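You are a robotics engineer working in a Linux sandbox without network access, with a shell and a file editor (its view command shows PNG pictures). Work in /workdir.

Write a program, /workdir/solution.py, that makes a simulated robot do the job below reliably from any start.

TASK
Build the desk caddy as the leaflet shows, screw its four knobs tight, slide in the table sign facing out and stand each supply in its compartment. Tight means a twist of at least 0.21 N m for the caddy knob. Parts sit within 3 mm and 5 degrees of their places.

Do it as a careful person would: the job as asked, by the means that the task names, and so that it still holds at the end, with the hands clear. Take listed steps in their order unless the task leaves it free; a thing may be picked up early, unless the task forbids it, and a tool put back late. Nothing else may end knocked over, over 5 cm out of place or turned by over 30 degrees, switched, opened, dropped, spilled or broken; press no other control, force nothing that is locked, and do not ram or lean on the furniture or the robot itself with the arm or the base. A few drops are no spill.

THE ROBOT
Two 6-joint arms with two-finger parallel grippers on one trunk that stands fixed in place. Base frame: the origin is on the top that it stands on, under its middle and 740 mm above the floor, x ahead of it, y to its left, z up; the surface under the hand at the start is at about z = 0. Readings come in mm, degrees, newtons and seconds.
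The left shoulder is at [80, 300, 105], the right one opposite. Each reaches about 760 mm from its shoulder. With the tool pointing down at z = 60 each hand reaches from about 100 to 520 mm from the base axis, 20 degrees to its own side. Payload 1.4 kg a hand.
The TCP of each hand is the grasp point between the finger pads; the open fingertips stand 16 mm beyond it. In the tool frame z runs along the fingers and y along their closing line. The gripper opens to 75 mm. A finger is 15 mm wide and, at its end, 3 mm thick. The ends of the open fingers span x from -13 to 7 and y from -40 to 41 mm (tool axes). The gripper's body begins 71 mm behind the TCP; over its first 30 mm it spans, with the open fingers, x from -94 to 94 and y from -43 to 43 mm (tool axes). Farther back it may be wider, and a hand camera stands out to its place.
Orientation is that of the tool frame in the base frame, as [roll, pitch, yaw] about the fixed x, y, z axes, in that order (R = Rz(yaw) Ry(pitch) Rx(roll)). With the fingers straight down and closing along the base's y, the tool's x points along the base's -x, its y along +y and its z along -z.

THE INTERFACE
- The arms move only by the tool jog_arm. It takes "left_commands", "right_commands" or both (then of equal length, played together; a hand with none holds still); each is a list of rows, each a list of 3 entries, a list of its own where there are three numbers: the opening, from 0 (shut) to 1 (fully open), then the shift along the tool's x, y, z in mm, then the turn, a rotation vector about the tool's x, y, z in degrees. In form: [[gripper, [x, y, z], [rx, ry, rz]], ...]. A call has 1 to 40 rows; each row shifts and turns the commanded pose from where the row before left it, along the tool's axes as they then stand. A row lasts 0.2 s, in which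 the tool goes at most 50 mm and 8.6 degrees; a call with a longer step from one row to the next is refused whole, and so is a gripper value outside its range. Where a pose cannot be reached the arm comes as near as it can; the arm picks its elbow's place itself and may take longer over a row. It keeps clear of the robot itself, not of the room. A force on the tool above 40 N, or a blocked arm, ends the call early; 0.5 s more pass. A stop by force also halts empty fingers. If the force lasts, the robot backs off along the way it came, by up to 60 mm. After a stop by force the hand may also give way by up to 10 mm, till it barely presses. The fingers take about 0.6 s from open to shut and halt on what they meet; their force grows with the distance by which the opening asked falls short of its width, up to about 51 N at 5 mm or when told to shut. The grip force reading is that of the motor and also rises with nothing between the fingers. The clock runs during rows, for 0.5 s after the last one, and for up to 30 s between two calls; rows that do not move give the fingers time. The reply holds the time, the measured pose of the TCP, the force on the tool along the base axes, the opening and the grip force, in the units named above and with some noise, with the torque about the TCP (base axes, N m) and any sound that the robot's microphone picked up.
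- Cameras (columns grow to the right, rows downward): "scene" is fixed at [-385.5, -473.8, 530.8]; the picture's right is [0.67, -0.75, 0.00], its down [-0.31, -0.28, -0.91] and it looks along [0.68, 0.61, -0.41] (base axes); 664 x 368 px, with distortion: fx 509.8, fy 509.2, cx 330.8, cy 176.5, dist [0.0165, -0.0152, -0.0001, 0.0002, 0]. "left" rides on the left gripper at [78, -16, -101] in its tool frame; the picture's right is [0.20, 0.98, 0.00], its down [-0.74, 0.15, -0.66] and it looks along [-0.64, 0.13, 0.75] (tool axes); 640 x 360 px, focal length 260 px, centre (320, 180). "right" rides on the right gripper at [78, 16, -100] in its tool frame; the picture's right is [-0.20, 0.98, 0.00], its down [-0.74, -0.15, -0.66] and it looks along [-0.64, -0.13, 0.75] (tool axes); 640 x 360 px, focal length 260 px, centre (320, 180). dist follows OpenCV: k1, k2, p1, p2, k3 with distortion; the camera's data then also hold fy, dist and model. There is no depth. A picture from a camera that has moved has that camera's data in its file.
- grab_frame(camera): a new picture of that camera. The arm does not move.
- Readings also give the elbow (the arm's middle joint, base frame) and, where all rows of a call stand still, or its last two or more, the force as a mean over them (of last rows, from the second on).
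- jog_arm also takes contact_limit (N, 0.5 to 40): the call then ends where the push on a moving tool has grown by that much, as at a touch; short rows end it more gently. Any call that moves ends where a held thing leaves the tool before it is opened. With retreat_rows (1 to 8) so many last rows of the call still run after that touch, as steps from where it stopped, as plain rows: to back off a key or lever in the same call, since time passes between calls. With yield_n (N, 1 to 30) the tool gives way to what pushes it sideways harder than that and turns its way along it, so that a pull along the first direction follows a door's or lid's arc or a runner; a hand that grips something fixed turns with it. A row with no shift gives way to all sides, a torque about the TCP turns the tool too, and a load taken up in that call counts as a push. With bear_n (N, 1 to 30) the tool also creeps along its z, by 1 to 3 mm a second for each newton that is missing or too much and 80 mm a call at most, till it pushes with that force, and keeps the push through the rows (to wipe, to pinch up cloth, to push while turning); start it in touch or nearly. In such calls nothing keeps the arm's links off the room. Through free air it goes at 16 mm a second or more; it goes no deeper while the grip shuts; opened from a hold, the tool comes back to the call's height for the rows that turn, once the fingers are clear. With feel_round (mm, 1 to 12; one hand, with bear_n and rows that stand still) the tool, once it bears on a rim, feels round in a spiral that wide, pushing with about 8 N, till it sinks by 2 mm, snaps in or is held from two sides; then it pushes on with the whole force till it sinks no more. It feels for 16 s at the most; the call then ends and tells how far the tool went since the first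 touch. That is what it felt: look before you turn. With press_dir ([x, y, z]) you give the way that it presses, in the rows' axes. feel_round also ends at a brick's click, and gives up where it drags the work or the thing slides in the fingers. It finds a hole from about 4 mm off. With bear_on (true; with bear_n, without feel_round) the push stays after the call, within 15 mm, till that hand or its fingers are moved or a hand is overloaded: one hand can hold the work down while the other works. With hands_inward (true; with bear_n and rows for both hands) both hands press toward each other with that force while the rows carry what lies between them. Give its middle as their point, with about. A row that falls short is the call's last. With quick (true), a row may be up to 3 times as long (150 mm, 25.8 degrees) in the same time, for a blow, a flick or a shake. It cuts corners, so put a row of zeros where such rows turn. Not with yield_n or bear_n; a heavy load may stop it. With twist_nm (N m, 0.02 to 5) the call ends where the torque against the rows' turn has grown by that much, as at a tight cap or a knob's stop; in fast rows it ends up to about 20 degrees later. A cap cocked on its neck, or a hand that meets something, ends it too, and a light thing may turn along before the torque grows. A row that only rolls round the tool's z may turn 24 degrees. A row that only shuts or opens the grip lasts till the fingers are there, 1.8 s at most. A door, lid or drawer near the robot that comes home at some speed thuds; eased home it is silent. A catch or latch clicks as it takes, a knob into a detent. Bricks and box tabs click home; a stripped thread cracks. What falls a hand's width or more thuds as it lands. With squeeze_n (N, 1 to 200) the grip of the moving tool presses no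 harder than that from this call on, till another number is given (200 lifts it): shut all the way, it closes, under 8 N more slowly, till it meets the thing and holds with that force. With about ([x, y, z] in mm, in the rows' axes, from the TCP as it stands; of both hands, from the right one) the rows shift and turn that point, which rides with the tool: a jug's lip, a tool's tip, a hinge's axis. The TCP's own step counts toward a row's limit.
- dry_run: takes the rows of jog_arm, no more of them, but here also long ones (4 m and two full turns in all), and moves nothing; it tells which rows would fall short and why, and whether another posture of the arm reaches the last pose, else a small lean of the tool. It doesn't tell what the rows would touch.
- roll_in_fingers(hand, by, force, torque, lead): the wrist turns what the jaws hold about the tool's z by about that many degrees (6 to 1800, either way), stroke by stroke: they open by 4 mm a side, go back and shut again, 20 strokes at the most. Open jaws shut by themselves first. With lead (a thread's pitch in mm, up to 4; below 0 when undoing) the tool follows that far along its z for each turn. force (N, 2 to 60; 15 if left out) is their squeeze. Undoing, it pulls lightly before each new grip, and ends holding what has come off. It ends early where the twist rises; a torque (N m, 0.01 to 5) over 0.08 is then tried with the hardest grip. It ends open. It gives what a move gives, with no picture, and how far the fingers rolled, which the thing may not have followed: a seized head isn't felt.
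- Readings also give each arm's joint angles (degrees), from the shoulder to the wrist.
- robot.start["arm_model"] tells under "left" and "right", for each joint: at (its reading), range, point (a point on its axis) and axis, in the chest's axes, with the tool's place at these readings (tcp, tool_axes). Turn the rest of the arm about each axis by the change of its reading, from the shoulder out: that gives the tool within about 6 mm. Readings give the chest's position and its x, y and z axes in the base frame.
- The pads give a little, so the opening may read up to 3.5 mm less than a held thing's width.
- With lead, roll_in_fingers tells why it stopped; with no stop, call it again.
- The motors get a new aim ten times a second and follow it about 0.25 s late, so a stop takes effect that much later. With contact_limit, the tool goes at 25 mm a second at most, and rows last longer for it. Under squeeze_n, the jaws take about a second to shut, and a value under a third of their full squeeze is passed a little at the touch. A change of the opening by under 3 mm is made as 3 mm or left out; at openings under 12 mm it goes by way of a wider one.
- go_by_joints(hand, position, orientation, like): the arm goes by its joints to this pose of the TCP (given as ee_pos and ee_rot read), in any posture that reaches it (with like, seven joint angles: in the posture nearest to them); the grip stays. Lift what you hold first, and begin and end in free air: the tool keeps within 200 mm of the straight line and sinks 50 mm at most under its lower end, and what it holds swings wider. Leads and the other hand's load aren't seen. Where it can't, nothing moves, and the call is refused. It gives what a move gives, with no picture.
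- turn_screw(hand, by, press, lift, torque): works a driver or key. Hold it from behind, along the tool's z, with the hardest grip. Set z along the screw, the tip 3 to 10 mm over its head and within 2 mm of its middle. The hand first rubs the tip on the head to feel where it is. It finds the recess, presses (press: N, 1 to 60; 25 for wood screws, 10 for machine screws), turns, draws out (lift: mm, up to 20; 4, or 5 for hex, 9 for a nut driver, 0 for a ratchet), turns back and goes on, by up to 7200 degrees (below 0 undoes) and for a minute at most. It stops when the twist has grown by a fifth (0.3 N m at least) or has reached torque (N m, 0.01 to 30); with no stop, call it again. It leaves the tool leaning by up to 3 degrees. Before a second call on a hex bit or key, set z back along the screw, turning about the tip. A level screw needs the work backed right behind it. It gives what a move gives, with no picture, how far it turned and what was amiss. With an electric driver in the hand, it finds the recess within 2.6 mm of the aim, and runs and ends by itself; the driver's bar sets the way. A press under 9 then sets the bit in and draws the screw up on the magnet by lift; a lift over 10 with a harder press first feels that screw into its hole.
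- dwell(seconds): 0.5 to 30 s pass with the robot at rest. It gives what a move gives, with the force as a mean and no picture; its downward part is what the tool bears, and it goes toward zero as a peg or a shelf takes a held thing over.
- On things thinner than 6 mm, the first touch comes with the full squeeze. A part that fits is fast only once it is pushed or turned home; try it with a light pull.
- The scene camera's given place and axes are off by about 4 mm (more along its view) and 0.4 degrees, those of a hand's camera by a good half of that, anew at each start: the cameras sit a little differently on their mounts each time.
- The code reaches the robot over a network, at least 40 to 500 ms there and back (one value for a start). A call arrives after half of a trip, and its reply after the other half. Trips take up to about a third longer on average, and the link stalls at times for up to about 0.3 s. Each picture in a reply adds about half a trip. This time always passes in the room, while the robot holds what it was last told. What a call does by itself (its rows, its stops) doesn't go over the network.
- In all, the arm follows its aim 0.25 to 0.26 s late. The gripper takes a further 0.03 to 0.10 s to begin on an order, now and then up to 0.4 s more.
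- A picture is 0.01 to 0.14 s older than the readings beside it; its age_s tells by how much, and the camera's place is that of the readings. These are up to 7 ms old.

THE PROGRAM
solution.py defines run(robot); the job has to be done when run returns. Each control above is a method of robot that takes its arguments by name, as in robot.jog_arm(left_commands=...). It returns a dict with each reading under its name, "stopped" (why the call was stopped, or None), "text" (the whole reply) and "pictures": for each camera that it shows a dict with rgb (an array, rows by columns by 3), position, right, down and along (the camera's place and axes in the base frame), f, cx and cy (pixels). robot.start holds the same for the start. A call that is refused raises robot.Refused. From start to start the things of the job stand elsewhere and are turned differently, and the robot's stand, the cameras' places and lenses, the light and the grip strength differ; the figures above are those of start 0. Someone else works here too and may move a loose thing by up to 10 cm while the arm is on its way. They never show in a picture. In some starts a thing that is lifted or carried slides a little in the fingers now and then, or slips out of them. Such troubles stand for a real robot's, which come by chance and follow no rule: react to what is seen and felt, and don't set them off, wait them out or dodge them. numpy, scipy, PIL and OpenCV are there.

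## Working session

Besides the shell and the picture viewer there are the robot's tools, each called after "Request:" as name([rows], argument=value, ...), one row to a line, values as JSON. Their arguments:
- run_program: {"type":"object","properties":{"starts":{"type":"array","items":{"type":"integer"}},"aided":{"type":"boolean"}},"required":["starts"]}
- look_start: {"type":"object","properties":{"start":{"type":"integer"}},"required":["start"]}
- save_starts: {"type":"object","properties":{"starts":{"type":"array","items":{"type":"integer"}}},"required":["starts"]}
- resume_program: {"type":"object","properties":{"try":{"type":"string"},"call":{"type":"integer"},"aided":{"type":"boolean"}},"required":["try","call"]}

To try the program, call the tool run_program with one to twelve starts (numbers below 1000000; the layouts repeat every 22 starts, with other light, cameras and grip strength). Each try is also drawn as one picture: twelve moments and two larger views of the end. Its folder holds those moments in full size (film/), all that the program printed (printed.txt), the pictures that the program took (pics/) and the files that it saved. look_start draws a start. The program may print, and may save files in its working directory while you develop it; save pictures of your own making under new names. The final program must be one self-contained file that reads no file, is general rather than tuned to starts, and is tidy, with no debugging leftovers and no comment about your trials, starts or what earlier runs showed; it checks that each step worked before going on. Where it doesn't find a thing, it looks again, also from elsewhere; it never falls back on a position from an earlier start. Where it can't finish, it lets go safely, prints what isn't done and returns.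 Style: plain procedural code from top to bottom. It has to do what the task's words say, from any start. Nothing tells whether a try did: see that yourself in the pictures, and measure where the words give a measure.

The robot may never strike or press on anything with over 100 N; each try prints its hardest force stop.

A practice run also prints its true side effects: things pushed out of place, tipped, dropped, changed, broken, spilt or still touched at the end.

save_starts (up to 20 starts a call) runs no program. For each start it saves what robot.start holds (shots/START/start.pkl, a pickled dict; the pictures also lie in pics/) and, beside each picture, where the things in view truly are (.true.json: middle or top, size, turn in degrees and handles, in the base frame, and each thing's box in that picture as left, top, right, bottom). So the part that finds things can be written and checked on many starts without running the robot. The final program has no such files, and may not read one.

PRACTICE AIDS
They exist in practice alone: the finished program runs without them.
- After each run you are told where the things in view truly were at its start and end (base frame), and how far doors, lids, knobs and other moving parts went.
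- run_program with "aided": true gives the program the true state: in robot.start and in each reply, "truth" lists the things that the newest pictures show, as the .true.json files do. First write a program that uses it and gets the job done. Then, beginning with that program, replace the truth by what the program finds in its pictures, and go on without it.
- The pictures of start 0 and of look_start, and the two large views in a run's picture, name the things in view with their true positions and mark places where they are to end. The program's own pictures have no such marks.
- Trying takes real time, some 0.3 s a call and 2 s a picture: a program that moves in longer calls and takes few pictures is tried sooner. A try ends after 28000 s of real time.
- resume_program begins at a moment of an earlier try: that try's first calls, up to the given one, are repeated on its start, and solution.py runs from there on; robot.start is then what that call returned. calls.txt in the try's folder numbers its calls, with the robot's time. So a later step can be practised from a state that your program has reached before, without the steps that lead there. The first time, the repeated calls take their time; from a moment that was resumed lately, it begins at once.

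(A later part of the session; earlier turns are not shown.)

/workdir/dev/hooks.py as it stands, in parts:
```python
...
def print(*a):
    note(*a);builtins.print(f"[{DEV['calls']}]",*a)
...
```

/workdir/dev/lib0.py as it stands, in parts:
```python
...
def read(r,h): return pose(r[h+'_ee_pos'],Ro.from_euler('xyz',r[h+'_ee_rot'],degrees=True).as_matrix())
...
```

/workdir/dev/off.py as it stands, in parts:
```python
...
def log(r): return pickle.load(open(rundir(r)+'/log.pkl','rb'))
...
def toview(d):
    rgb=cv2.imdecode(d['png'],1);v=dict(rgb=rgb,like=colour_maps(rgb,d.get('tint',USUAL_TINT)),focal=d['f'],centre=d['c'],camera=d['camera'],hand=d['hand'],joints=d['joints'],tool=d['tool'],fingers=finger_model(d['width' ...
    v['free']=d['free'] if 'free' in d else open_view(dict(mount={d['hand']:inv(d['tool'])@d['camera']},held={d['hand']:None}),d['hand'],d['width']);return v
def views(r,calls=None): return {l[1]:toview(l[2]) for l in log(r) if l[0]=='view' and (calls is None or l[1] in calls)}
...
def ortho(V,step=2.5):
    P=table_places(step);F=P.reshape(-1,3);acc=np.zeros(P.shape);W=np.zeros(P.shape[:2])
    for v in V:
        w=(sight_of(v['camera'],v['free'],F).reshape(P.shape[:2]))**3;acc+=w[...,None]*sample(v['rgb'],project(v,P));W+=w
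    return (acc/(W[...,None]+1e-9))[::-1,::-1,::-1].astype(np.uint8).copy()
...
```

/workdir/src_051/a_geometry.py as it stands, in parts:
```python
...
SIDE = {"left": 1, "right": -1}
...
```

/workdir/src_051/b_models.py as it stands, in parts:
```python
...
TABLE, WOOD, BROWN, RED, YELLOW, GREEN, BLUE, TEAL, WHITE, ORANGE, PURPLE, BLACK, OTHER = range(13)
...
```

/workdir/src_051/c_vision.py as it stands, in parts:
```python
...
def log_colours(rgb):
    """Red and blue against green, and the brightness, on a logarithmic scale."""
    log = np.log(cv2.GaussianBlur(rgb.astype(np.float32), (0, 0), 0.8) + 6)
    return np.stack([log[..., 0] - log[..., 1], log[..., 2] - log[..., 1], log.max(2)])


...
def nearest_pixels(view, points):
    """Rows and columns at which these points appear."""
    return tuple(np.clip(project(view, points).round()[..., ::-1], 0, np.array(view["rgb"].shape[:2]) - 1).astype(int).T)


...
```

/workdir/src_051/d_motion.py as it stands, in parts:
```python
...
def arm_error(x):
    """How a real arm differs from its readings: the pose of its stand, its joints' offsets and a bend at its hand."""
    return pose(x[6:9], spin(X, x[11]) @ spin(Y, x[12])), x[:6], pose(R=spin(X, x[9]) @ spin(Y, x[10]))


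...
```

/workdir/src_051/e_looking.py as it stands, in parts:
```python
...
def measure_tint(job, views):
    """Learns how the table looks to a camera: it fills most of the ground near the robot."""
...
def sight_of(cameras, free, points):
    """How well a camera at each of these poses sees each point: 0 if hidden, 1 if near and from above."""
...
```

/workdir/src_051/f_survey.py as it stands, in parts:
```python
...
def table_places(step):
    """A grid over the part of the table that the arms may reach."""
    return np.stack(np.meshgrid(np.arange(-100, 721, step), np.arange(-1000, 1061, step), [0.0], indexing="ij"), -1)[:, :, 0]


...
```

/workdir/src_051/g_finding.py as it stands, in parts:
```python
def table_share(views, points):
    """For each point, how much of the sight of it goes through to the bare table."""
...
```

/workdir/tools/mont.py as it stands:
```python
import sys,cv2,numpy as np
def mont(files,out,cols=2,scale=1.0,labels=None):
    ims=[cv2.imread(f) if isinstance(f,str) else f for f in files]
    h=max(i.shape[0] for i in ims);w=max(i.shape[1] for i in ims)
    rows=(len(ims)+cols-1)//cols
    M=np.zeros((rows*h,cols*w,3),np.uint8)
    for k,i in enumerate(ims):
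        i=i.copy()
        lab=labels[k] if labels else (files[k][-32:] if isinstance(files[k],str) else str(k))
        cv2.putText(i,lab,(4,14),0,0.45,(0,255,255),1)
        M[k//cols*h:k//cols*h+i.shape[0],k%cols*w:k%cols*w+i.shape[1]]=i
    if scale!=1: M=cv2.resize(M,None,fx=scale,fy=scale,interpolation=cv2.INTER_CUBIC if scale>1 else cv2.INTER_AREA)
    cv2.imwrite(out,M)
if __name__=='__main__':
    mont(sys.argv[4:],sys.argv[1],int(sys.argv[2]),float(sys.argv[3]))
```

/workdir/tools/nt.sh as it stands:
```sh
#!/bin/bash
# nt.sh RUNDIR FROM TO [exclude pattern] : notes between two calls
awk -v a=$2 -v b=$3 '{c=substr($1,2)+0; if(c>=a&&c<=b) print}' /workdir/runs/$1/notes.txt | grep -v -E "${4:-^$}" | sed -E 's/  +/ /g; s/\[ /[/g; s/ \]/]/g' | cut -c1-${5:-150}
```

View /workdir/runs/051_start416/film.png

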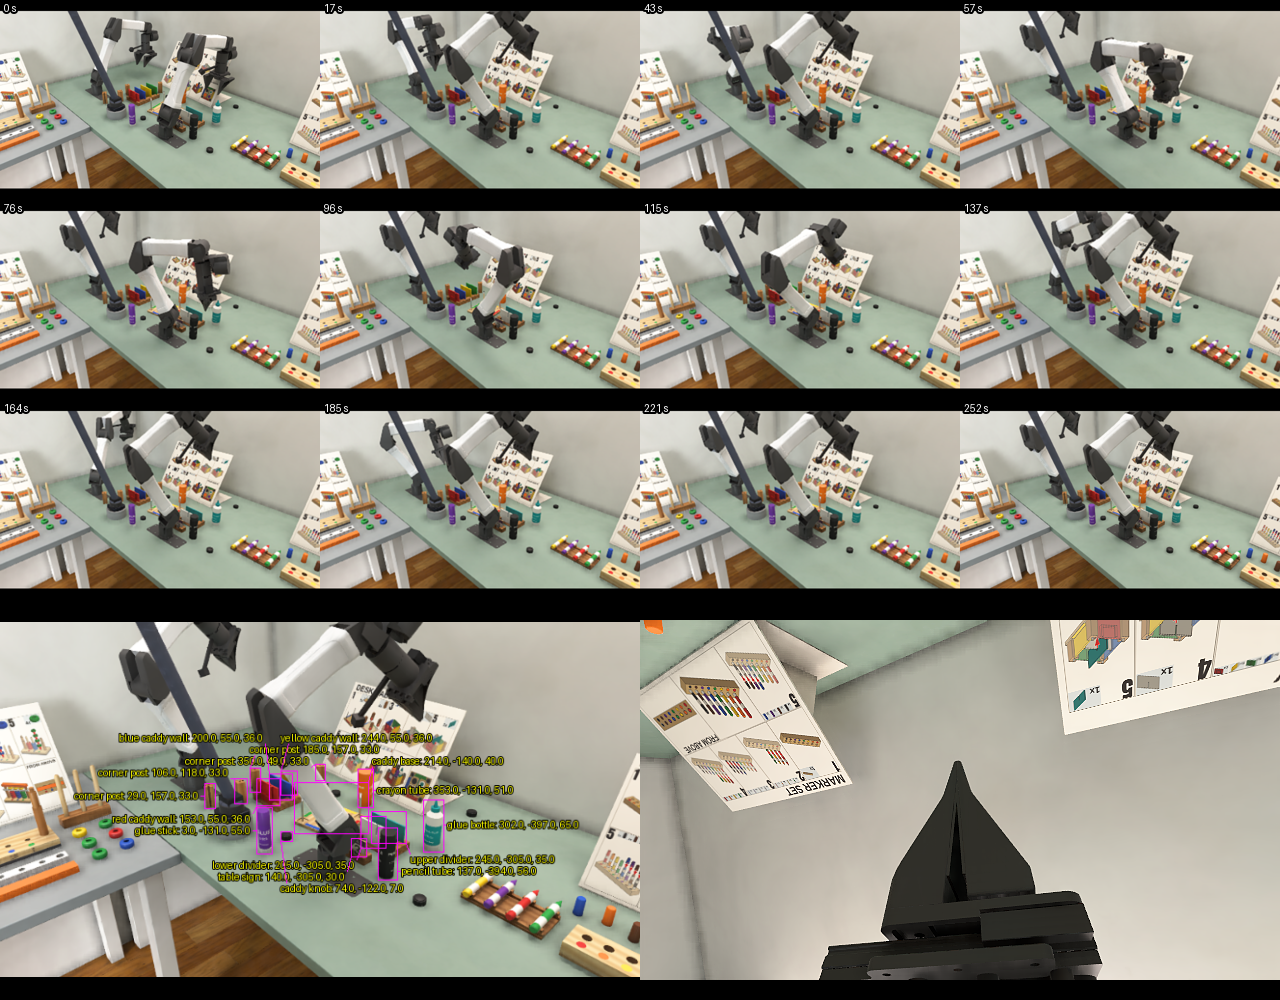

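```bash
cd /workdir && sed -n 1,75p src/g_finding.py
```

```text
def table_share(views, points):
    """For each point, how much of the sight of it goes through to the bare table."""
    sight, table = np.zeros((2, len(points)))
    for view in views:
        weight = clear_sight(view, points)
        weight = weight ** 2 * (weight > 0.04)
        sight, table = sight + weight, table + weight * view["like"][TABLE][nearest_pixels(view, points)]
    return table / (sight + 1e-9)


def map_room(job, views):
    """Notes where the leaflets and the walls begin, and where the table is covered by something unknown."""
    for view in views:
        note_cover(job, view)
    places = table_places(10)
    x, y = places[:, 0, X], places[0, :, Y]
    bare = table_share(views, places.reshape(-1, 3)).reshape(len(x), len(y)) > 0.15
    covered = ~ndimage.binary_opening(bare, np.ones((3, 3))) & (x > NEAREST_LEAFLET)[:, None]
    far = np.where(ndimage.binary_opening(covered, np.ones((7, 9))), x[:, None], x[-1]).min(0) - 5
    job["far edge"], job["back wall"] = (y, ndimage.minimum_filter1d(far, 5)), np.percentile(far, 85)
    lanes = y[bare[x < NEAREST_LEAFLET].mean(0) > 0.25]
    job["side edges"] = (lanes.min(initial=-NEAREST_WALL), lanes.max(initial=NEAREST_WALL))
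    job["clutter"] = KDTree(places[~bare][is_vacant(job, places[~bare], 25), :2])


def note_cover(job, view):
    """Notes for each pixel how far off the nearest known thing is that covers it."""
    view["cover"] = np.full(view["rgb"].shape[:2], 1e4, np.float32)
    middles = [(apply(inv(view["camera"]) @ t["pose"], t["model"]["points"].mean(0)), t) for t in standing_things(job)]
    for middle, thing in sorted(middles, key=lambda m: -m[0][Z]):
        if middle[Z] > 80:
            outline = project(view, apply(thing["pose"], thing["model"]["points"])).astype(np.int32)
            cv2.fillConvexPoly(view["cover"], cv2.convexHull(outline), float(middle[Z]))


def clear_sight(view, points):
    """How well the view shows each point, where no known thing is in the way."""
    depth = apply(inv(view["camera"]), points)[..., Z]
    return sight_of(view["camera"], view["free"], points) * (depth < view["cover"][nearest_pixels(view, points)])


def agreement(views, poses, marks, colours):
    """For each pose, how well the views agree that these marks have one of these colours."""
    points = apply(poses, np.array(marks, float))
    sight, match = np.full(points.shape[:2], 0.1), np.zeros(points.shape[:2])
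    for view in views:
        near = np.flatnonzero(sight_of(view["camera"], view["free"], points[:, 0]) > 0.06)
        weight = clear_sight(view, points[near].reshape(-1, 3)).reshape(-1, len(marks))
        image = np.max([widened(view, colour, 4) for colour in colours], 0)
        sight[near] += weight
        match[near] += weight * image[nearest_pixels(view, points[near])].T
    return (match / sight).mean(1)


def grounded(job, places):
    """These places, on the table or on the base."""
    on_base = np.abs(apply(inv(job["caddy"]["pose"]), places)[:, :2]).max(1) < 70
    return np.c_[places[:, :2], FLOOR * on_base]


def is_vacant(job, places, margin=8):
    """Which of these places are not taken by anything known."""
    spots = grounded(job, places)[:, None] + [0, 0, 9]
    return np.min([gap_to_room(job, spots, 0)] + [gap_to_thing(t, spots, margin) for t in standing_things(job)], 0) > 0


def solitude(job, places):
    """Less than 1 for places within something large and unknown."""
    return 1 - 0.5 * ramp(job["clutter"].query_ball_point(places[:, :2], 60, return_length=True), 20, 50)


def likely_poses(job, views, thing):
    """Where the thing may be, the best first: its colours are there and not round about."""
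    marks, colours, (reach, _, length) = thing["marks"], thing["colours"], thing["model"]["bounds"][1]
    rest, places = centred(thing, thing["rest"]), grounded(job, table_places(6).reshape(-1, 3))
```

```bash
cd /workdir && bash tools/nt.sh 051_start412 660 740 "settle|lag|reach miss|in hand" 170 | head -60; bash tools/nt.sh 051_start412 960 1001 "settle|lag|reach miss|in hand" 170 | head -30
```

```text
[661 1019s] locate caddy 0.75 0.74 [-1.95 -0.9 -0.7 -0.51 -0.22 0.43]
[664 1022s] locate caddy 0.74 0.74 [-0.2 -0.68 -0.25 -0.01 -0.28 0.1]
[667 1027s] width 26.8 27.6
[668 1031s] turn 231.0 False 0.09 [3.7, 2.9, 6.2] 26.8 19.11 [-0.24, -0.07] [-0.07 -0.17] [-0.51 1.72 1.33 -0.53 1.19 -129.01]
[671 1035s] locate caddy 0.74 0.75 [-0.55 -1.4 0.7 0.02 0.03 1.42]
[673 1040s] width 26.6 27.6
[674 1043s] turn 231.0 False 0.05 [2.3, 3.5, 3.6] 26.6 19.71 [-0.18, -0.04] [-0.07 -0.18] [0.69 1.68 2.98 -0.08 0.37 -129.25]
[677 1048s] locate caddy 0.74 0.76 [-1.55 -1. 0.01 0.08 0.04 -0.26]
[679 1053s] width 26.2 27.6
[680 1056s] turn 231.0 False 0.1 [2.8, 3.8, 5.6] 26.2 20.61 [-0.19, 0.0] [-0.06 -0.18] [-0.86 -0.61 1.49 0.17 1.77 -128.83]
[683 1061s] locate caddy 0.74 0.76 [-1.21 -1.78 0.01 0.05 -0.05 0.31]
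[684 1064s] width 26.7 27.6
[685 1069s] turn 231.0 False 0.07 [1.6, 3.1, 3.2] 26.7 20.59 [0.0, -0.07] [-0.06 -0.17] [-1.93 -2.89 2.58 1.3 2.06 -129.22]
[688 1074s] locate caddy 0.73 0.75 [-1.33 -2.27 0.24 -0. 0.1 -1.87]
[690 1078s] width 26.6 27.6
[691 1082s] turn 231.0 False 0.05 [2.7, 3.6, 4.7] 26.6 19.86 [-0.08, -0.09] [-0.07 -0.17] [-0.13 0.81 2.31 0.88 0.83 -129.]
[694 1087s] locate caddy 0.77 0.76 [-0.42 -0.94 -0.07 -0.04 0.19 0.26]
[695 1089s] width 26.2 27.6
[696 1093s] turn 231.0 False 0.1 [2.1, 2.7, 3.8] 26.2 20.87 [-0.08, -0.09] [-0.07 -0.17] [-1.33 -0.33 2.16 1.04 1.33 -129.49]
[699 1098s] locate caddy 0.75 0.77 [-0.01 -1.24 -0. 0.01 -0.03 -0.04]
[701 1102s] width 26.7 27.6
[702 1106s] turn 231.0 False 0.08 [1.4, 3.2, 3.3] 26.7 18.97 [-0.07, -0.16] [-0.07 -0.17] [1.64 1.4 3.19 -0.3 0.09 -129.35]
[705 1110s] locate caddy 0.78 0.77 [-0.13 -1.41 -0.02 0.08 0.03 -0.26]
[706 1113s] width 26.7 27.6
[707 1117s] turn 231.0 False 0.02 [0.6, 3.3, 2.9] 26.7 20.23 [0.21, -0.16] [-0.07 -0.17] [-1.24 -1.59 2.99 0.52 0.93 -129.34]
[710 1122s] locate caddy 0.76 0.74 [-1.27 -2.76 -0.19 -0.05 -0.13 -1.25]
[712 1126s] width 25.9 27.6
[713 1127s] turn 0.0 False -0.05 [0.4, 0.0, 11.7] 25.9 20.43 [-0.06, -0.33] [-0.2 -0.48] [-0.39 -3.04 3.03 0.01 -0.7 0.03]
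[714 1128s] turn 231.0 False 0.07 [0.1, -3.9, 7.9] 25.9 20.41 [0.06, -0.37] [-0.2 -0.48] [-0.26 -3.34 3.05 0.29 -0.87 7.03]
[717 1131s] locate caddy 0.74 0.77 [-0.86 1.14 0.46 0.1 0.03 -1.39]
[719 1136s] width 26.2 27.6
[720 1137s] turn 0.0 False 0.03 [-0.4, -2.5, 10.3] 26.2 19.06 [-0.09, -0.28] [-0.21 -0.48] [-0.07 -0.61 3.08 0.08 -0.64 0.09]
[721 1138s] turn 231.0 False 0.05 [0.7, -3.8, 7.7] 26.2 19.55 [-0.01, -0.16] [-0.21 -0.48] [-0.77 -1.62 2.61 -0.03 -1. 7.1]
[724 1141s] locate caddy 0.75 0.76 [-0.06 -0.68 -0.04 -0.25 -0.04 -0.12]
[725 1145s] width 26.7 27.6
[726 1146s] turn 0.0 False 0.04 [0.5, -0.7, 13.2] 26.7 20.1 [-0.11, -0.18] [-0.21 -0.47] [-0.24 -1.76 2.88 -0.22 -0.65 -0.11]
[727 1147s] turn 231.0 False 0.07 [2.6, -3.6, 7.9] 26.7 20.28 [-0.21, -0.17] [-0.21 -0.47] [-0.33 -1.89 2.71 0.15 -0.68 7.2]
[730 1150s] locate caddy 0.75 0.75 [-1.29 -0.37 0.01 0.08 0.07 0.22]
[732 1154s] width 26.7 27.6
[733 1155s] turn 0.0 False -0.05 [1.4, 0.4, 12.6] 26.7 19.28 [-0.1, -0.13] [-0.22 -0.47] [-1.62 0.43 4.25 -0.37 -0.71 0.49]
[734 1156s] turn 231.0 False -0.09 [0.7, -0.2, 13.1] 26.7 19.28 [-0.14, -0.15] [-0.22 -0.47] [-1.72 0.42 4.26 -0.37 -0.71 0.49]
[737 1159s] locate caddy 0.75 0.78 [0.14 0.35 0. 0.02 -0.02 -0.09]
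[738 1162s] width 26.7 27.6
[739 1163s] turn 0.0 False 0.07 [1.7, -1.6, 12.3] 26.7 20.42 [-0.1, -0.11] [-0.22 -0.47] [-1.66 0.51 4.16 -0.48 -0.72 -0.02]
[740 1164s] turn 231.0 False 0.08 [3.2, -3.2, 11.9] 26.7 20.32 [-0.08, -0.06] [-0.22 -0.47] [-1.66 0.51 4.26 -0.48 -0.72 -0.02]
[960 1433s] locate caddy 0.79 0.76 [-0.51 -0.2 -0.2 -0.09 0.02 0.08]
[961 1435s] width 25.9 27.6
[962 1436s] turn 0.0 False 0.04 [1.2, -0.1, 0.0] 25.9 22.51 [0.03, 0.12] [-0.21 -0.46] [0.96 -0.19 0.41 -0.35 -0.09 -0.24]
[963 1437s] turn 231.0 False 0.0 [1.3, -0.1, 0.6] 25.9 22.51 [0.05, 0.13] [-0.21 -0.46] [0.96 -0.19 0.41 -0.35 -0.09 -0.24]
[966 1440s] locate caddy 0.79 0.77 [1.07 0.48 0.14 -0.03 -0.03 -0.15]
[968 1443s] width 26.1 27.6
[969 1444s] turn 0.0 False -0.02 [-1.0, 0.3, 2.1] 26.1 20.69 [-0.09, 0.0] [-0.21 -0.47] [2.45 -1.52 0.51 -0.08 -0.28 -0.11]
[970 1445s] turn 231.0 False 0.0 [-0.4, 0.4, 3.3] 26.1 20.69 [-0.09, -0.05] [-0.21 -0.47] [2.45 -1.52 0.51 -0.08 -0.28 -0.11]
[973 1448s] locate caddy 0.77 0.76 [-0.93 -0.18 -0.51 -0.17 0.03 -0.53]
[974 1450s] width 25.9 27.6
[975 1451s] turn 0.0 False -0.08 [-1.0, -0.1, 0.5] 25.9 21.13 [0.07, -0.1] [-0.21 -0.47] [3.1 -0.15 1.39 -0.26 -0.48 0.49]
[976 1452s] turn 231.0 False -0.06 [-0.2, -1.0, 0.7] 25.9 21.13 [0.12, -0.11] [-0.21 -0.47] [3.1 -0.15 1.39 -0.26 -0.48 0.49]
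[979 1455s] locate caddy 0.74 0.74 [0.69 -0.34 0.58 0.18 0.34 0.6]
[980 1458s] width 25.9 27.6
[981 1459s] turn 0.0 False -0.05 [0.7, 3.5, 0.9] 25.9 21.28 [-0.09, 0.04] [-0.21 -0.47] [2.23 -0.56 1.51 -0.27 -0.49 0.09]
[982 1460s] turn 231.0 False -0.07 [0.0, 2.8, 1.9] 25.9 21.28 [-0.08, 0.04] [-0.21 -0.47] [2.23 -0.56 1.51 -0.27 -0.49 0.09]
[985 1462s] locate caddy 0.74 0.75 [0.06 0.19 0.17 0.05 0.01 -0.06]
[986 1465s] width 25.9 27.6
[987 1466s] turn 0.0 False 0.05 [0.2, -1.1, 11.1] 25.9 19.91 [0.0, -0.27] [-0.21 -0.47] [0.3 -1.05 3.74 -0.26 -0.88 -0.]
[988 1467s] turn 231.0 False 0.03 [1.1, -2.0, 10.7] 25.9 19.91 [-0.07, -0.26] [-0.21 -0.47] [0.3 -1.05 3.74 -0.26 -0.88 -0.]
[991 1470s] locate caddy 0.78 0.76 [0.62 0.2 -0.04 0.03 -0.03 -0.11]
[996 1477s] width 25.9 27.6
[997 1478s] turn 0.0 False -0.07 [0.7, 1.4, 2.6] 25.9 21.15 [0.14, 0.14] [-0.2 -0.48] [3.8 -1.36 0.99 -0.17 -0.09 0.09]
[998 1479s] turn 231.0 False -0.04 [1.4, -0.2, 2.0] 25.9 21.15 [0.08, 0.14] [-0.2 -0.48] [3.8 -1.36 0.99 -0.17 -0.09 0.09]
[1001 1482s] locate caddy 0.82 0.74 [0.01 -0.97 -0.31 -0.05 -0.21 0.61]
[1001 1482s] Trouble: the knob does not come tight
```

```bash
cd /workdir && cat > dev/y3.py <<'E'
exec(open('/workdir/dev/off.py').read())
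r=sys.argv[1];last=int(sys.argv[2])
Lg=log(r)
class R: pass
V=[];job=dict(tint={},error={'left':arm_error(np.array([-0.46,1.23,-0.33,2.99,-1.21,-0.65,12.42,0.44,-5.28,-0.38,-0.13,0,0.])),'right':arm_error(np.array([0.36,0.07,0.88,-1.07,-0.59,5.68,-0.72,-5.49,0.28,-.13,-.14,0,0]))},mount={})
for c,v in views(r).items():
    if v['width']<5 and c<=last: v['call']=c;V.append(v)
print(len(V),[ (v['call'],v['hand']) for v in V])
for h in SIDE: measure_tint(job,[v for v in V if v['hand']==h]);print(h,job['tint'][h])
for v in V: v['cover']=np.full(v['rgb'].shape[:2],1e4,np.float32)
places=table_places(10);x,y=places[:,0,X],places[0,:,Y]
sh=table_share(V,places.reshape(-1,3)).reshape(len(x),len(y))
print(np.c_[y,(sh>0.15)[x<400].mean(0),(sh>0.5)[x<400].mean(0)][150:200:2].T)
o=ortho(V);s=cv2.resize((sh[::-1,::-1]*255).astype(np.uint8),o.shape[1::-1],interpolation=cv2.INTER_NEAREST)
cv2.imwrite('v/v1.png',np.vstack([o,np.dstack([s]*3)]))
E
python3 dev/y3.py 051_start416 114; grep -n "def measure_tint" -A22 src/*.py; grep -n "def colour_maps" -B22 -A22 src/c_vision.py
```

```text
32 [(17, 'left'), (20, 'left'), (23, 'left'), (26, 'left'), (29, 'left'), (32, 'left'), (35, 'left'), (38, 'left'), (43, 'right'), (46, 'right'), (49, 'right'), (52, 'right'), (55, 'right'), (58, 'right'), (61, 'right'), (64, 'right'), (67, 'right'), (70, 'right'), (73, 'right'), (76, 'right'), (79, 'right'), (82, 'right'), (85, 'right'), (88, 'right'), (93, 'left'), (96, 'left'), (99, 'left'), (102, 'left'), (105, 'left'), (108, 'left'), (111, 'left'), (114, 'left')]
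left [-0.2  -0.04  5.27]
right [-0.11 -0.12  5.14]
[[500.   520.   540.   560.   580.   600.   620.   640.   660.   680.   700.   720.   740.   760.   780.   800.   820.   840.   860.   880.   900.   920.   940.   960.   980.  ]
 [  1.     1.     1.     1.     1.     1.     1.     1.     1.     1.     1.     1.     1.     1.     1.     1.     1.     1.     1.     1.     1.     1.     1.     1.     1.  ]
 [  1.     1.     1.     1.     1.     1.     1.     1.     1.     1.     0.6    0.5    0.56   0.44   0.44   0.28   0.28   0.2    0.12   0.04   0.04   0.1    0.     0.02   0.02]]
src/e_looking.py:32:def measure_tint(job, views):
src/e_looking.py-33-    """Learns how the table looks to a camera: it fills most of the ground near the robot."""
src/e_looking.py-34-    places = table_places(20).reshape(-1, 3)
src/e_looking.py-35-    places = places[(places[:, X] < NEAREST_LEAFLET) & (np.abs(places[:, Y]) < NEAREST_WALL)]
src/e_looking.py-36-    found = np.hstack([log_colours(v["rgb"])[:, *nearest_pixels(v, places[sight_of(v["camera"], v["free"], places) > 0.1])]
src/e_looking.py-37-                       for v in views])
src/e_looking.py-38-    tint = job["tint"][views[0]["hand"]] = np.median(found[:, found[2] > np.median(found[2]) - 0.4], 1)
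src/e_looking.py-39-    for view in views:
src/e_looking.py-40-        view["like"] = colour_maps(view["rgb"], tint)
src/e_looking.py-41-
src/e_looking.py-42-
src/e_looking.py-43-def measure_mount(job, views):
src/e_looking.py-44-    """Finds where the camera really sits on its hand from the outline of the open fingers."""
src/e_looking.py-45-    hand, found = views[0]["hand"], []
src/e_looking.py-46-    for view in views:
src/e_looking.py-47-        place_camera(job, view)
src/e_looking.py-48-        fingers = dict(model=view["fingers"], pose=view["tool"])
src/e_looking.py-49-        share = fit(view, [fingers], [2.5, 2.5, 2.5, 0.25, 0.25, 0.25], stages=[(match_by_colour, 16)] + ROUGH_TO_FINE)
src/e_looking.py-50-        found.append((share, inv(fingers["pose"]) @ view["camera"]))
src/e_looking.py-51-    job["mount"][hand] = max(found, key=lambda f: f[0])[1]
src/e_looking.py-52-
src/e_looking.py-53-
src/e_looking.py-54-def open_view(job, hand, width):
1-# ---------------------------------------------------------------- pictures
2-
3-USUAL_TINT = np.array([-0.13, -0.11, 5.05])
4-
5-
6-def log_colours(rgb):
7-    """Red and blue against green, and the brightness, on a logarithmic scale."""
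8-    log = np.log(cv2.GaussianBlur(rgb.astype(np.float32), (0, 0), 0.8) + 6)
9-    return np.stack([log[..., 0] - log[..., 1], log[..., 2] - log[..., 1], log.max(2)])
10-
11-
12:def colour_maps(rgb, tint):
13-    """For each colour, how much each pixel looks like it; tint is how the table looks to this camera."""
14-    a, b, light = log_colours(rgb) - np.float32(tint - USUAL_TINT * [1, 1, 0])[:, None, None]
15-    table = (np.hypot(a - USUAL_TINT[0], b - USUAL_TINT[1]) < 0.05) & (light > -0.7)
16-    if table.mean() > 0.03:
17-        light = light - np.median(light[table])
18-    like = np.zeros((OTHER + 1,) + a.shape, np.float16)
19-    like[TABLE] = band(a, -0.3, -0.22, -0.08, -0.03) * band(b, -0.36, -0.26, -0.03, 0.05) * ramp(light, -1.1, -0.8)
20-    like[WOOD] = band(a, 0.0, 0.07, 0.22, 0.32) * band(b, -0.75, -0.55, -0.2, -0.12) * ramp(light, -1.0, -0.7)
21-    like[BROWN] = band(a, 0.1, 0.22, 0.5, 0.62) * band(b, -0.95, -0.8, -0.24, -0.15)
22-    like[RED] = ramp(a, 0.45, 0.65) * ramp(b + 0.6 * a, -0.1, 0.15)
23-    like[YELLOW] = band(a, -0.1, 0.0, 0.32, 0.42) * ramp(b, -0.62, -0.85)
24-    like[GREEN] = ramp(a, -0.25, -0.42) * ramp(b, -0.25, -0.42)
25-    like[BLUE] = ramp(b, 0.15, 0.35) * ramp(a, 0.02, -0.1)
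26-    like[TEAL] = ramp(a, -0.28, -0.42) * band(b, -0.28, -0.18, 0.1, 0.2)
27-    like[WHITE] = band(a, -0.08, -0.04, 0.05, 0.09) * band(b, -0.2, -0.14, 0.06, 0.12) * ramp(light, -0.6, -0.35)
28-    like[ORANGE] = np.maximum(ramp(a, 0.4, 0.52) * ramp(b + 0.6 * a, -0.15, -0.35),
29-                              ramp(a, 0.28, 0.36) * band(b, -0.8, -0.65, -0.25, -0.18) * ramp(light, 0.22, 0.32))
30-    like[PURPLE] = ramp(a, 0.08, 0.2) * ramp(b, 0.2, 0.35)
31-    like[BLACK] = band(b, -0.32, -0.22, 0.12, 0.2) * np.maximum(band(a, -0.14, -0.07, 0.1, 0.18) * ramp(light, -0.45, -0.75),
32-                                                                band(a, -0.28, -0.2, 0.16, 0.24) * ramp(light, -1.05, -1.3))
33-    return like
34-
```

View /workdir/v/v1.png

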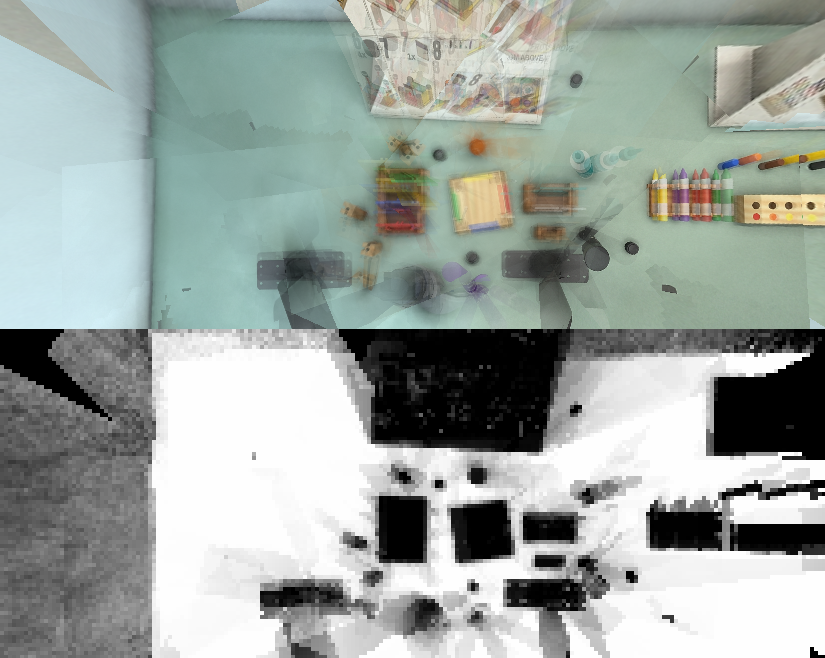

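```bash
cd /workdir && cat > dev/y4.py <<'E'
exec(open('/workdir/dev/off.py').read())
import os
Y0={1:5,2:5,7:55,14:55,20:55,8:105,10:105,12:105,16:155,4:205,5:205,13:205,15:205,17:205,6:305,21:305,0:405,3:405,11:405,19:405,18:655,9:705}
out={}
for d in sys.argv[1:]:
    r=os.path.basename(d);n=int(r.split('start')[1]);y0=Y0[n%22]
    try: Lg=log(r)
    except Exception as e: continue
    V=[]
    for l in Lg:
        if l[0]=='view' and l[1]<=125 and l[2]['width']<5 and l[2]['joints'][3]<100: V.append(toview(l[2]))
    job=dict(tint={})
    for h in {v['hand'] for v in V}: measure_tint(job,[v for v in V if v['hand']==h])
    places=table_places(10);F=places.reshape(-1,3);x,y=places[:,0,X],places[0,:,Y]
    W=np.zeros(len(F));A=np.zeros((3,len(F)))
    for v in V:
        w=sight_of(v['camera'],v['free'],F);w=w**2*(w>0.04);px=nearest_pixels(v,F)
        c=log_colours(v['rgb'])[:,*px]-job['tint'][v['hand']][:,None];W+=w;A+=w*np.vstack([c[:2],v['like'][TABLE][px]])
    A=(A/(W+1e-9)).reshape(3,len(x),len(y));W=W.reshape(len(x),len(y));out[r]=(A,W,y0)
    wall=(y>y0+650)[None]&(x<400)[:,None]&(W>0);tab=((y>y0+350)&(y<y0+560))[None]&(x<400)[:,None]&(W>0);back=(x>705)[:,None]&(np.abs(y-y0-300)<200)[None]&(W>0)
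    f=lambda m:np.median(A[:,m],1) if m.any() else None
    print(r,y0,'wall',f(wall),'table',f(tab),'back',f(back),flush=True)
pickle.dump(out,open(f'/tmp/y4_{os.getpid()}.pkl','wb'))
E
rm -f /tmp/y4_*; (python3 dev/y4.py runs/051_* runs/049_* > /tmp/o1 &  python3 dev/y4.py runs/050_* runs/045_* > /tmp/o2; wait); cat /tmp/o1 /tmp/o2
```

```text
051_start397 5 wall [0.11 0.03 0.  ] table [-0.01  0.    0.97] back [0.11 0.02 0.16]
051_start398 5 wall [0.12 0.04 0.  ] table [-0.01 -0.    0.97] back [0.1  0.04 0.09]
051_start399 405 wall [0.08 0.04 0.26] table [-0.03  0.02  1.  ] back [0.1  0.05 0.2 ]
051_start405 705 wall None table [-0.03  0.01  1.  ] back [0.1  0.06 0.22]
051_start409 205 wall [0.11 0.05 0.  ] table [-0.02 -0.01  0.98] back [0.1  0.04 0.06]
051_start412 155 wall [0.11 0.04 0.  ] table [-0.02 -0.01  0.99] back [0.09 0.02 0.19]
051_start414 655 wall None table [-0.04  0.    1.  ] back [0.08 0.06 0.43]
051_start416 55 wall [0.08 0.06 0.44] table [-0.02  0.01  1.  ] back [0.06 0.06 0.73]
049_start352 405 wall [0.12 0.03 0.  ] table [-0.02 -0.01  1.  ] back [0.12 0.01 0.  ]
049_start354 5 wall [0.11 0.04 0.  ] table [-0.02  0.01  1.  ] back [0.08 0.05 0.34]
049_start356 205 wall [0.11 0.03 0.  ] table [-0.03 -0.01  1.  ] back [0.1  0.03 0.09]
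049_start359 55 wall [0.12 0.04 0.  ] table [-0.   -0.    0.99] back [0.12 0.01 0.  ]
049_start360 105 wall [0.1  0.05 0.01] table [-0.01 -0.01  1.  ] back [0.09 0.04 0.28]
049_start363 405 wall [0.1  0.07 0.03] table [-0.01  0.01  0.96] back [0.09 0.04 0.23]
049_start364 105 wall [0.12 0.03 0.  ] table [-0.01 -0.    0.99] back [0.12 0.03 0.  ]
049_start368 155 wall [0.12 0.03 0.  ] table [-0.01 -0.01  1.  ] back [0.1  0.01 0.39]
050_start374 405 wall [0.11 0.02 0.  ] table [-0.01 -0.01  1.  ] back [0.11 0.01 0.  ]
050_start377 405 wall [0.1  0.03 0.  ] table [-0.01  0.    0.96] back [0.11 0.04 0.01]
050_start379 205 wall [0.11 0.02 0.  ] table [-0.02 -0.01  1.  ] back [0.09 0.01 0.15]
050_start387 205 wall [0.11 0.02 0.  ] table [-0.01 -0.01  1.  ] back [0.12 0.01 0.  ]
050_start389 205 wall [0.1  0.04 0.03] table [-0.02  0.    1.  ] back [0.07 0.03 0.35]
050_start390 155 wall [0.11 0.02 0.  ] table [-0.01 -0.01  1.  ] back [0.1  0.02 0.27]
050_start392 655 wall None table [-0.   -0.01  0.94] back [0.13 0.03 0.  ]
050_start393 405 wall [0.11 0.01 0.  ] table [-0.02 -0.01  1.  ] back [ 0.15 -0.01  0.  ]
045_start331 5 wall [0.12 0.03 0.  ] table [-0.   -0.01  1.  ] back [0.12 0.02 0.  ]
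045_start336 305 wall [0.11 0.03 0.  ] table [-0.01 -0.    1.  ] back [0.11 0.03 0.05]
045_start339 705 wall None table [-0.02  0.    1.  ] back [0.14 0.05 0.  ]
045_start340 105 wall [0.13 0.05 0.  ] table [-0.01 -0.01  1.  ] back [0.12 0.03 0.  ]
045_start344 55 wall [0.11 0.05 0.  ] table [-0.01 -0.    1.  ] back [0.1  0.04 0.06]
045_start347 205 wall [0.12 0.02 0.  ] table [-0.02 -0.01  1.  ] back [0.1  0.02 0.1 ]
045_start351 305 wall [0.11 0.03 0.  ] table [-0.03 -0.    1.  ] back [0.09 0.03 0.21]
```

```bash
cd /workdir && grep "choice\|Trouble\|direct" runs/051_start414/notes.txt | cut -c1-140 | awk -F'[][ ]' '$2>=1040' | head -70; bash tools/nt.sh 051_start414 1080 1100 "lag" 150
```

```text
[1067 1589s] direct table sign inf
[1067 1589s] choice clearing_plans slide_caddy left yellow wall 10.0 [101.72 510.98   0.24] -51.41
[1081 1629s] direct table sign 5.74
[1081 1629s] choice building_plans build left table sign 28.14 [  0.   -58.45  38.  ] -180.0
[1095 1646s] direct table sign 0.81
[1095 1646s] choice building_plans build left table sign 17.03 [  0.   -58.45  38.  ] -180.0
[1097 1648s] Trouble: stopped in row 3 (left hand): the held thing left the tool
[1119 1671s] direct table sign 6.92
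[1119 1671s] choice building_plans build left table sign 28.14 [  0.   -58.45  38.  ] 0.0
[1125 1682s] direct table sign inf
[1125 1682s] Trouble: no hand can get on with the table sign
[1146 1725s] direct table sign 9.03
[1146 1725s] choice building_plans build left table sign 30.27 [  0.   -58.45  38.  ] -180.0
[1152 1739s] direct table sign 11.41
[1152 1739s] choice building_plans build left table sign 28.14 [  0.   -58.45  38.  ] -180.0
[1156 1740s] direct table sign 13.28
[1156 1740s] choice building_plans build left table sign 28.14 [  0.   -58.45  38.  ] -180.0
[1160 1742s] direct table sign inf
[1160 1742s] Trouble: no hand can get on with the table sign
[1161 1762s] direct table sign 11.07
[1161 1762s] choice building_plans build left table sign 24.92 [  0.   -58.45  38.  ] -180.0
[1165 1766s] direct table sign 11.6
[1165 1766s] choice building_plans build left table sign 24.92 [  0.   -58.45  38.  ] -180.0
[1169 1771s] direct table sign 12.48
[1169 1771s] choice building_plans build left table sign 32.89 [  0.   -58.45  38.  ] -180.0
[1173 1778s] direct table sign 14.1
[1173 1778s] choice building_plans build left table sign 24.92 [  0.   -58.45  38.  ] -180.0
[1177 1782s] direct table sign 14.72
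[1177 1782s] choice building_plans build left table sign 32.89 [  0.   -58.45  38.  ] -180.0
[1181 1788s] direct table sign 11.88
[1181 1788s] choice building_plans build left table sign 28.14 [  0.   -58.45  38.  ] -180.0
[1185 1789s] direct table sign inf
[1185 1789s] choice clearing_plans relay right crayon tube 30.0 [ 88.89 145.99   0.  ] 98.99
[1215 1852s] direct table sign inf
[1215 1852s] choice building_plans slide_caddy left blue wall 10.0 [104.76 475.09  -0.24] 172.39
[1230 1880s] direct table sign 10.27
[1230 1880s] choice building_plans build left table sign 24.92 [  0.   -58.45  38.  ] -180.0
[1234 1890s] direct table sign 10.82
[1234 1890s] choice building_plans build left table sign 24.92 [  0.   -58.45  38.  ] -180.0
[1238 1895s] direct table sign 12.4
[1238 1895s] choice building_plans build left table sign 32.89 [  0.   -58.45  38.  ] -180.0
[1242 1902s] direct table sign 13.09
[1242 1902s] choice building_plans build left table sign 24.92 [  0.   -58.45  38.  ] -180.0
[1246 1907s] direct table sign 14.12
[1246 1907s] choice building_plans build left table sign 32.89 [  0.   -58.45  38.  ] -180.0
[1250 1914s] direct table sign 16.83
[1250 1914s] choice building_plans build left table sign 32.89 [  0.   -58.45  38.  ] -180.0
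[1254 1917s] direct table sign inf
[1254 1917s] Trouble: no hand can get on with the table sign
[1255 1935s] direct table sign 11.81
[1255 1935s] choice building_plans build left table sign 24.92 [  0.   -58.45  38.  ] -180.0
[1259 1942s] direct table sign 14.05
[1259 1942s] choice building_plans build left table sign 24.92 [  0.   -58.45  38.  ] -180.0
[1263 1948s] direct table sign 14.23
[1263 1948s] choice building_plans build left table sign 28.14 [  0.   -58.45  38.  ] -180.0
[1267 1952s] direct table sign 14.65
[1267 1952s] choice building_plans build left table sign 24.92 [  0.   -58.45  38.  ] -180.0
[1271 1958s] direct table sign 15.63
[1271 1958s] choice building_plans build left table sign 32.89 [  0.   -58.45  38.  ] -180.0
[1275 1965s] direct table sign 17.08
[1275 1965s] choice building_plans build left table sign 28.14 [  0.   -58.45  38.  ] -180.0
[1279 1967s] direct table sign 19.14
[1279 1967s] choice building_plans build left table sign 32.89 [  0.   -58.45  38.  ] -180.0
[1283 1969s] direct table sign inf
[1283 1969s] choice clearing_plans slide_caddy left blue wall 10.0 [143.96 512.53  -0.37] 173.59
[1296 2015s] direct table sign 16.02
[1296 2015s] choice building_plans slide_caddy left yellow wall 10.0 [144.53 512.41  -0.44] -18.53
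[1309 2034s] direct table sign 11.59
[1309 2034s] choice building_plans build left table sign 24.92 [  0.   -58.45  38.  ] -180.0
[1313 2043s] direct table sign 12.97
[1081 1629s] locate caddy 0.7 0.63 [0.98 -2.45 -0.24 -0.59 0.06 -1.36]
[1081 1629s] CHECKPOINT before table sign
[1081 1629s] direct table sign 5.74
[1081 1629s] choice building_plans build left table sign 28.14 [0. -58.45 38.] -180.0
[1084 1633s] signs [0. -2.96] [0. -5.14]
[1084 1633s] locate table sign 0.96 0.96 [1.02 -1.53 0.85 -0.41 -0.3 0.5]
[1085 1633s] reach miss [-1.12 0.71 -21.32 -0.03 -21.56 0.34]
[1087 1636s] signs [0. -3.] [0. -8.1]
[1087 1636s] locate table sign 0.81 0.96 [-0.12 1.13 -0.19 0.15 0.16 -0.29]
[1087 1636s] reach miss [0.47 2.43 0.12 -0.49 0.44 -0.23]
[1089 1638s] signs [0. -3.] [0. -11.1]
[1089 1638s] locate table sign 0.86 0.97 [0.19 0.28 0.27 0.06 -0.18 0.19]
[1089 1638s] reach miss [-0.19 -0.3 0.43 0.26 -0.29 0.36]
[1090 1640s] settle [-0.25 0.06 -0.42 -0.17 -0.07 -0.05]
[1091 1640s] signs [0. -3.] [0. -14.1]
[1091 1640s] locate table sign 0.95 0.98 [-0.04 0.08 -0.25 0.1 -0.23 0.01]
[1091 1640s] at grasp [0.11 0.13 -0.6 -0.24 -0.29 -0.15]
[1092 1643s] width 4.3 5.84
[1095 1646s] in hand table sign 0.46 0.68 [9.79 -0.07 -7.08 -0.06 -4.7 1.72] [9.79 -0.07 -7.08 -0.06 -4.7 1.72]
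[1095 1646s] CHECKPOINT before table sign
[1095 1646s] direct table sign 0.81
[1095 1646s] choice building_plans build left table sign 17.03 [0. -58.45 38.] -180.0
[1097 1648s] STOPPED jog_arm stopped in row 3 (left hand): the held thing left the tool; the commanded pose is now the measured one
[1097 1648s] Trouble: stopped in row 3 (left hand): the held thing left the tool
[1098 1648s] CHECKPOINT before table sign
```

```bash
cd /workdir && python3 - <<'E'
exec(open('/workdir/dev/off.py').read())
D={}
for f in glob.glob('/tmp/y4_*.pkl'): D.update(pickle.load(open(f,'rb')))
places=table_places(10);x,y=places[:,0,X],places[0,:,Y];ims=[]
for r,(A,W,y0) in sorted(D.items()):
    sh=A[2];o=[]
    for t in (0.15,0.7,0.85,0.93):
        g=sh>t;lanes=y[g[x<400].mean(0)>0.25];m=(y>lanes.min())&(y<lanes.max())
        rows=x[g[:,m].mean(1)>0.15]
        o.append((int(lanes.min()),int(lanes.max()-y0),int(rows.max())))
    print(r,y0,o)
    ims.append(cv2.resize((sh[::-1,::-1]*255).astype(np.uint8),None,fx=1.5,fy=1.5,interpolation=cv2.INTER_NEAREST))
while len(ims)%5: ims.append(0*ims[0])
cv2.imwrite('v/v1.png',np.vstack([np.hstack([np.pad(i,3,constant_values=128) for i in ims[k:k+5]]) for k in range(0,len(ims),5)]))
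E
```

```text
045_start331 5 [(-1000, 615, 710), (-1000, 605, 690), (-1000, 605, 690), (-1000, 605, 680)]
045_start336 305 [(-1000, 635, 710), (-1000, 595, 690), (-1000, 595, 690), (-1000, 595, 660)]
045_start339 705 [(-1000, 355, 720), (-1000, 355, 700), (-1000, 355, 700), (-1000, 355, 700)]
045_start340 105 [(-1000, 585, 720), (-1000, 575, 690), (-1000, 565, 690), (-1000, 565, 660)]
045_start344 55 [(-1000, 595, 710), (-1000, 585, 700), (-1000, 585, 690), (-1000, 585, 680)]
045_start347 205 [(-1000, 605, 700), (-1000, 595, 700), (-1000, 585, 690), (-1000, 585, 680)]
045_start351 305 [(-1000, 645, 720), (-1000, 605, 700), (-1000, 595, 700), (-1000, 595, 680)]
049_start352 405 [(-1000, 595, 700), (-1000, 595, 690), (-1000, 595, 670), (-1000, 595, 620)]
049_start354 5 [(-1000, 585, 720), (-1000, 565, 690), (-1000, 565, 690), (-1000, 565, 680)]
049_start356 205 [(-1000, 625, 710), (-1000, 615, 700), (-1000, 615, 700), (-1000, 615, 690)]
049_start359 55 [(-1000, 625, 710), (-1000, 615, 690), (-1000, 605, 680), (-1000, 605, 680)]
049_start360 105 [(-1000, 605, 720), (-1000, 585, 680), (-1000, 575, 670), (-1000, 575, 660)]
049_start363 405 [(-1000, 595, 720), (-1000, 545, 680), (-1000, 505, 650), (-1000, 505, 640)]
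049_start364 105 [(-1000, 625, 720), (-1000, 605, 690), (-1000, 605, 690), (-1000, 605, 680)]
049_start368 155 [(-1000, 645, 720), (-1000, 615, 720), (-1000, 615, 700), (-1000, 615, 700)]
050_start374 405 [(-1000, 605, 700), (-1000, 545, 690), (-1000, 535, 680), (-1000, 535, 630)]
050_start377 405 [(-1000, 645, 700), (-1000, 625, 700), (-1000, 595, 690), (-1000, 595, 690)]
050_start379 205 [(-1000, 675, 720), (-1000, 655, 700), (-1000, 655, 700), (-1000, 655, 700)]
050_start387 205 [(-1000, 715, 720), (-1000, 615, 700), (-1000, 615, 700), (-1000, 615, 700)]
050_start389 205 [(-1000, 615, 720), (-1000, 605, 700), (-1000, 605, 700), (-1000, 605, 690)]
050_start390 155 [(-1000, 645, 720), (-1000, 615, 710), (-1000, 615, 700), (-1000, 615, 700)]
050_start392 655 [(-1000, 405, 690), (-1000, 405, 670), (-1000, 405, 670), (-1000, 405, 610)]
050_start393 405 [(-1000, 595, 710), (-1000, 575, 670), (-1000, 575, 660), (-1000, 575, 650)]
051_start397 5 [(-1000, 625, 720), (-1000, 605, 700), (-1000, 605, 690), (-1000, 605, 680)]
051_start398 5 [(-1000, 575, 720), (-1000, 565, 700), (-1000, 565, 700), (-1000, 565, 700)]
051_start399 405 [(-1000, 655, 720), (-1000, 615, 700), (-1000, 605, 700), (-1000, 605, 670)]
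051_start405 705 [(-1000, 355, 720), (-1000, 355, 720), (-1000, 355, 720), (-1000, 355, 700)]
051_start409 205 [(-1000, 705, 720), (-1000, 605, 710), (-1000, 605, 710), (-1000, 605, 700)]
051_start412 155 [(-1000, 645, 720), (-1000, 615, 690), (-1000, 615, 690), (-1000, 615, 690)]
051_start414 655 [(-1000, 405, 720), (-1000, 405, 670), (-1000, 405, 670), (-1000, 405, 640)]
051_start416 55 [(-1000, 1005, 720), (-1000, 625, 720), (-1000, 625, 680), (-1000, 615, 670)]
```

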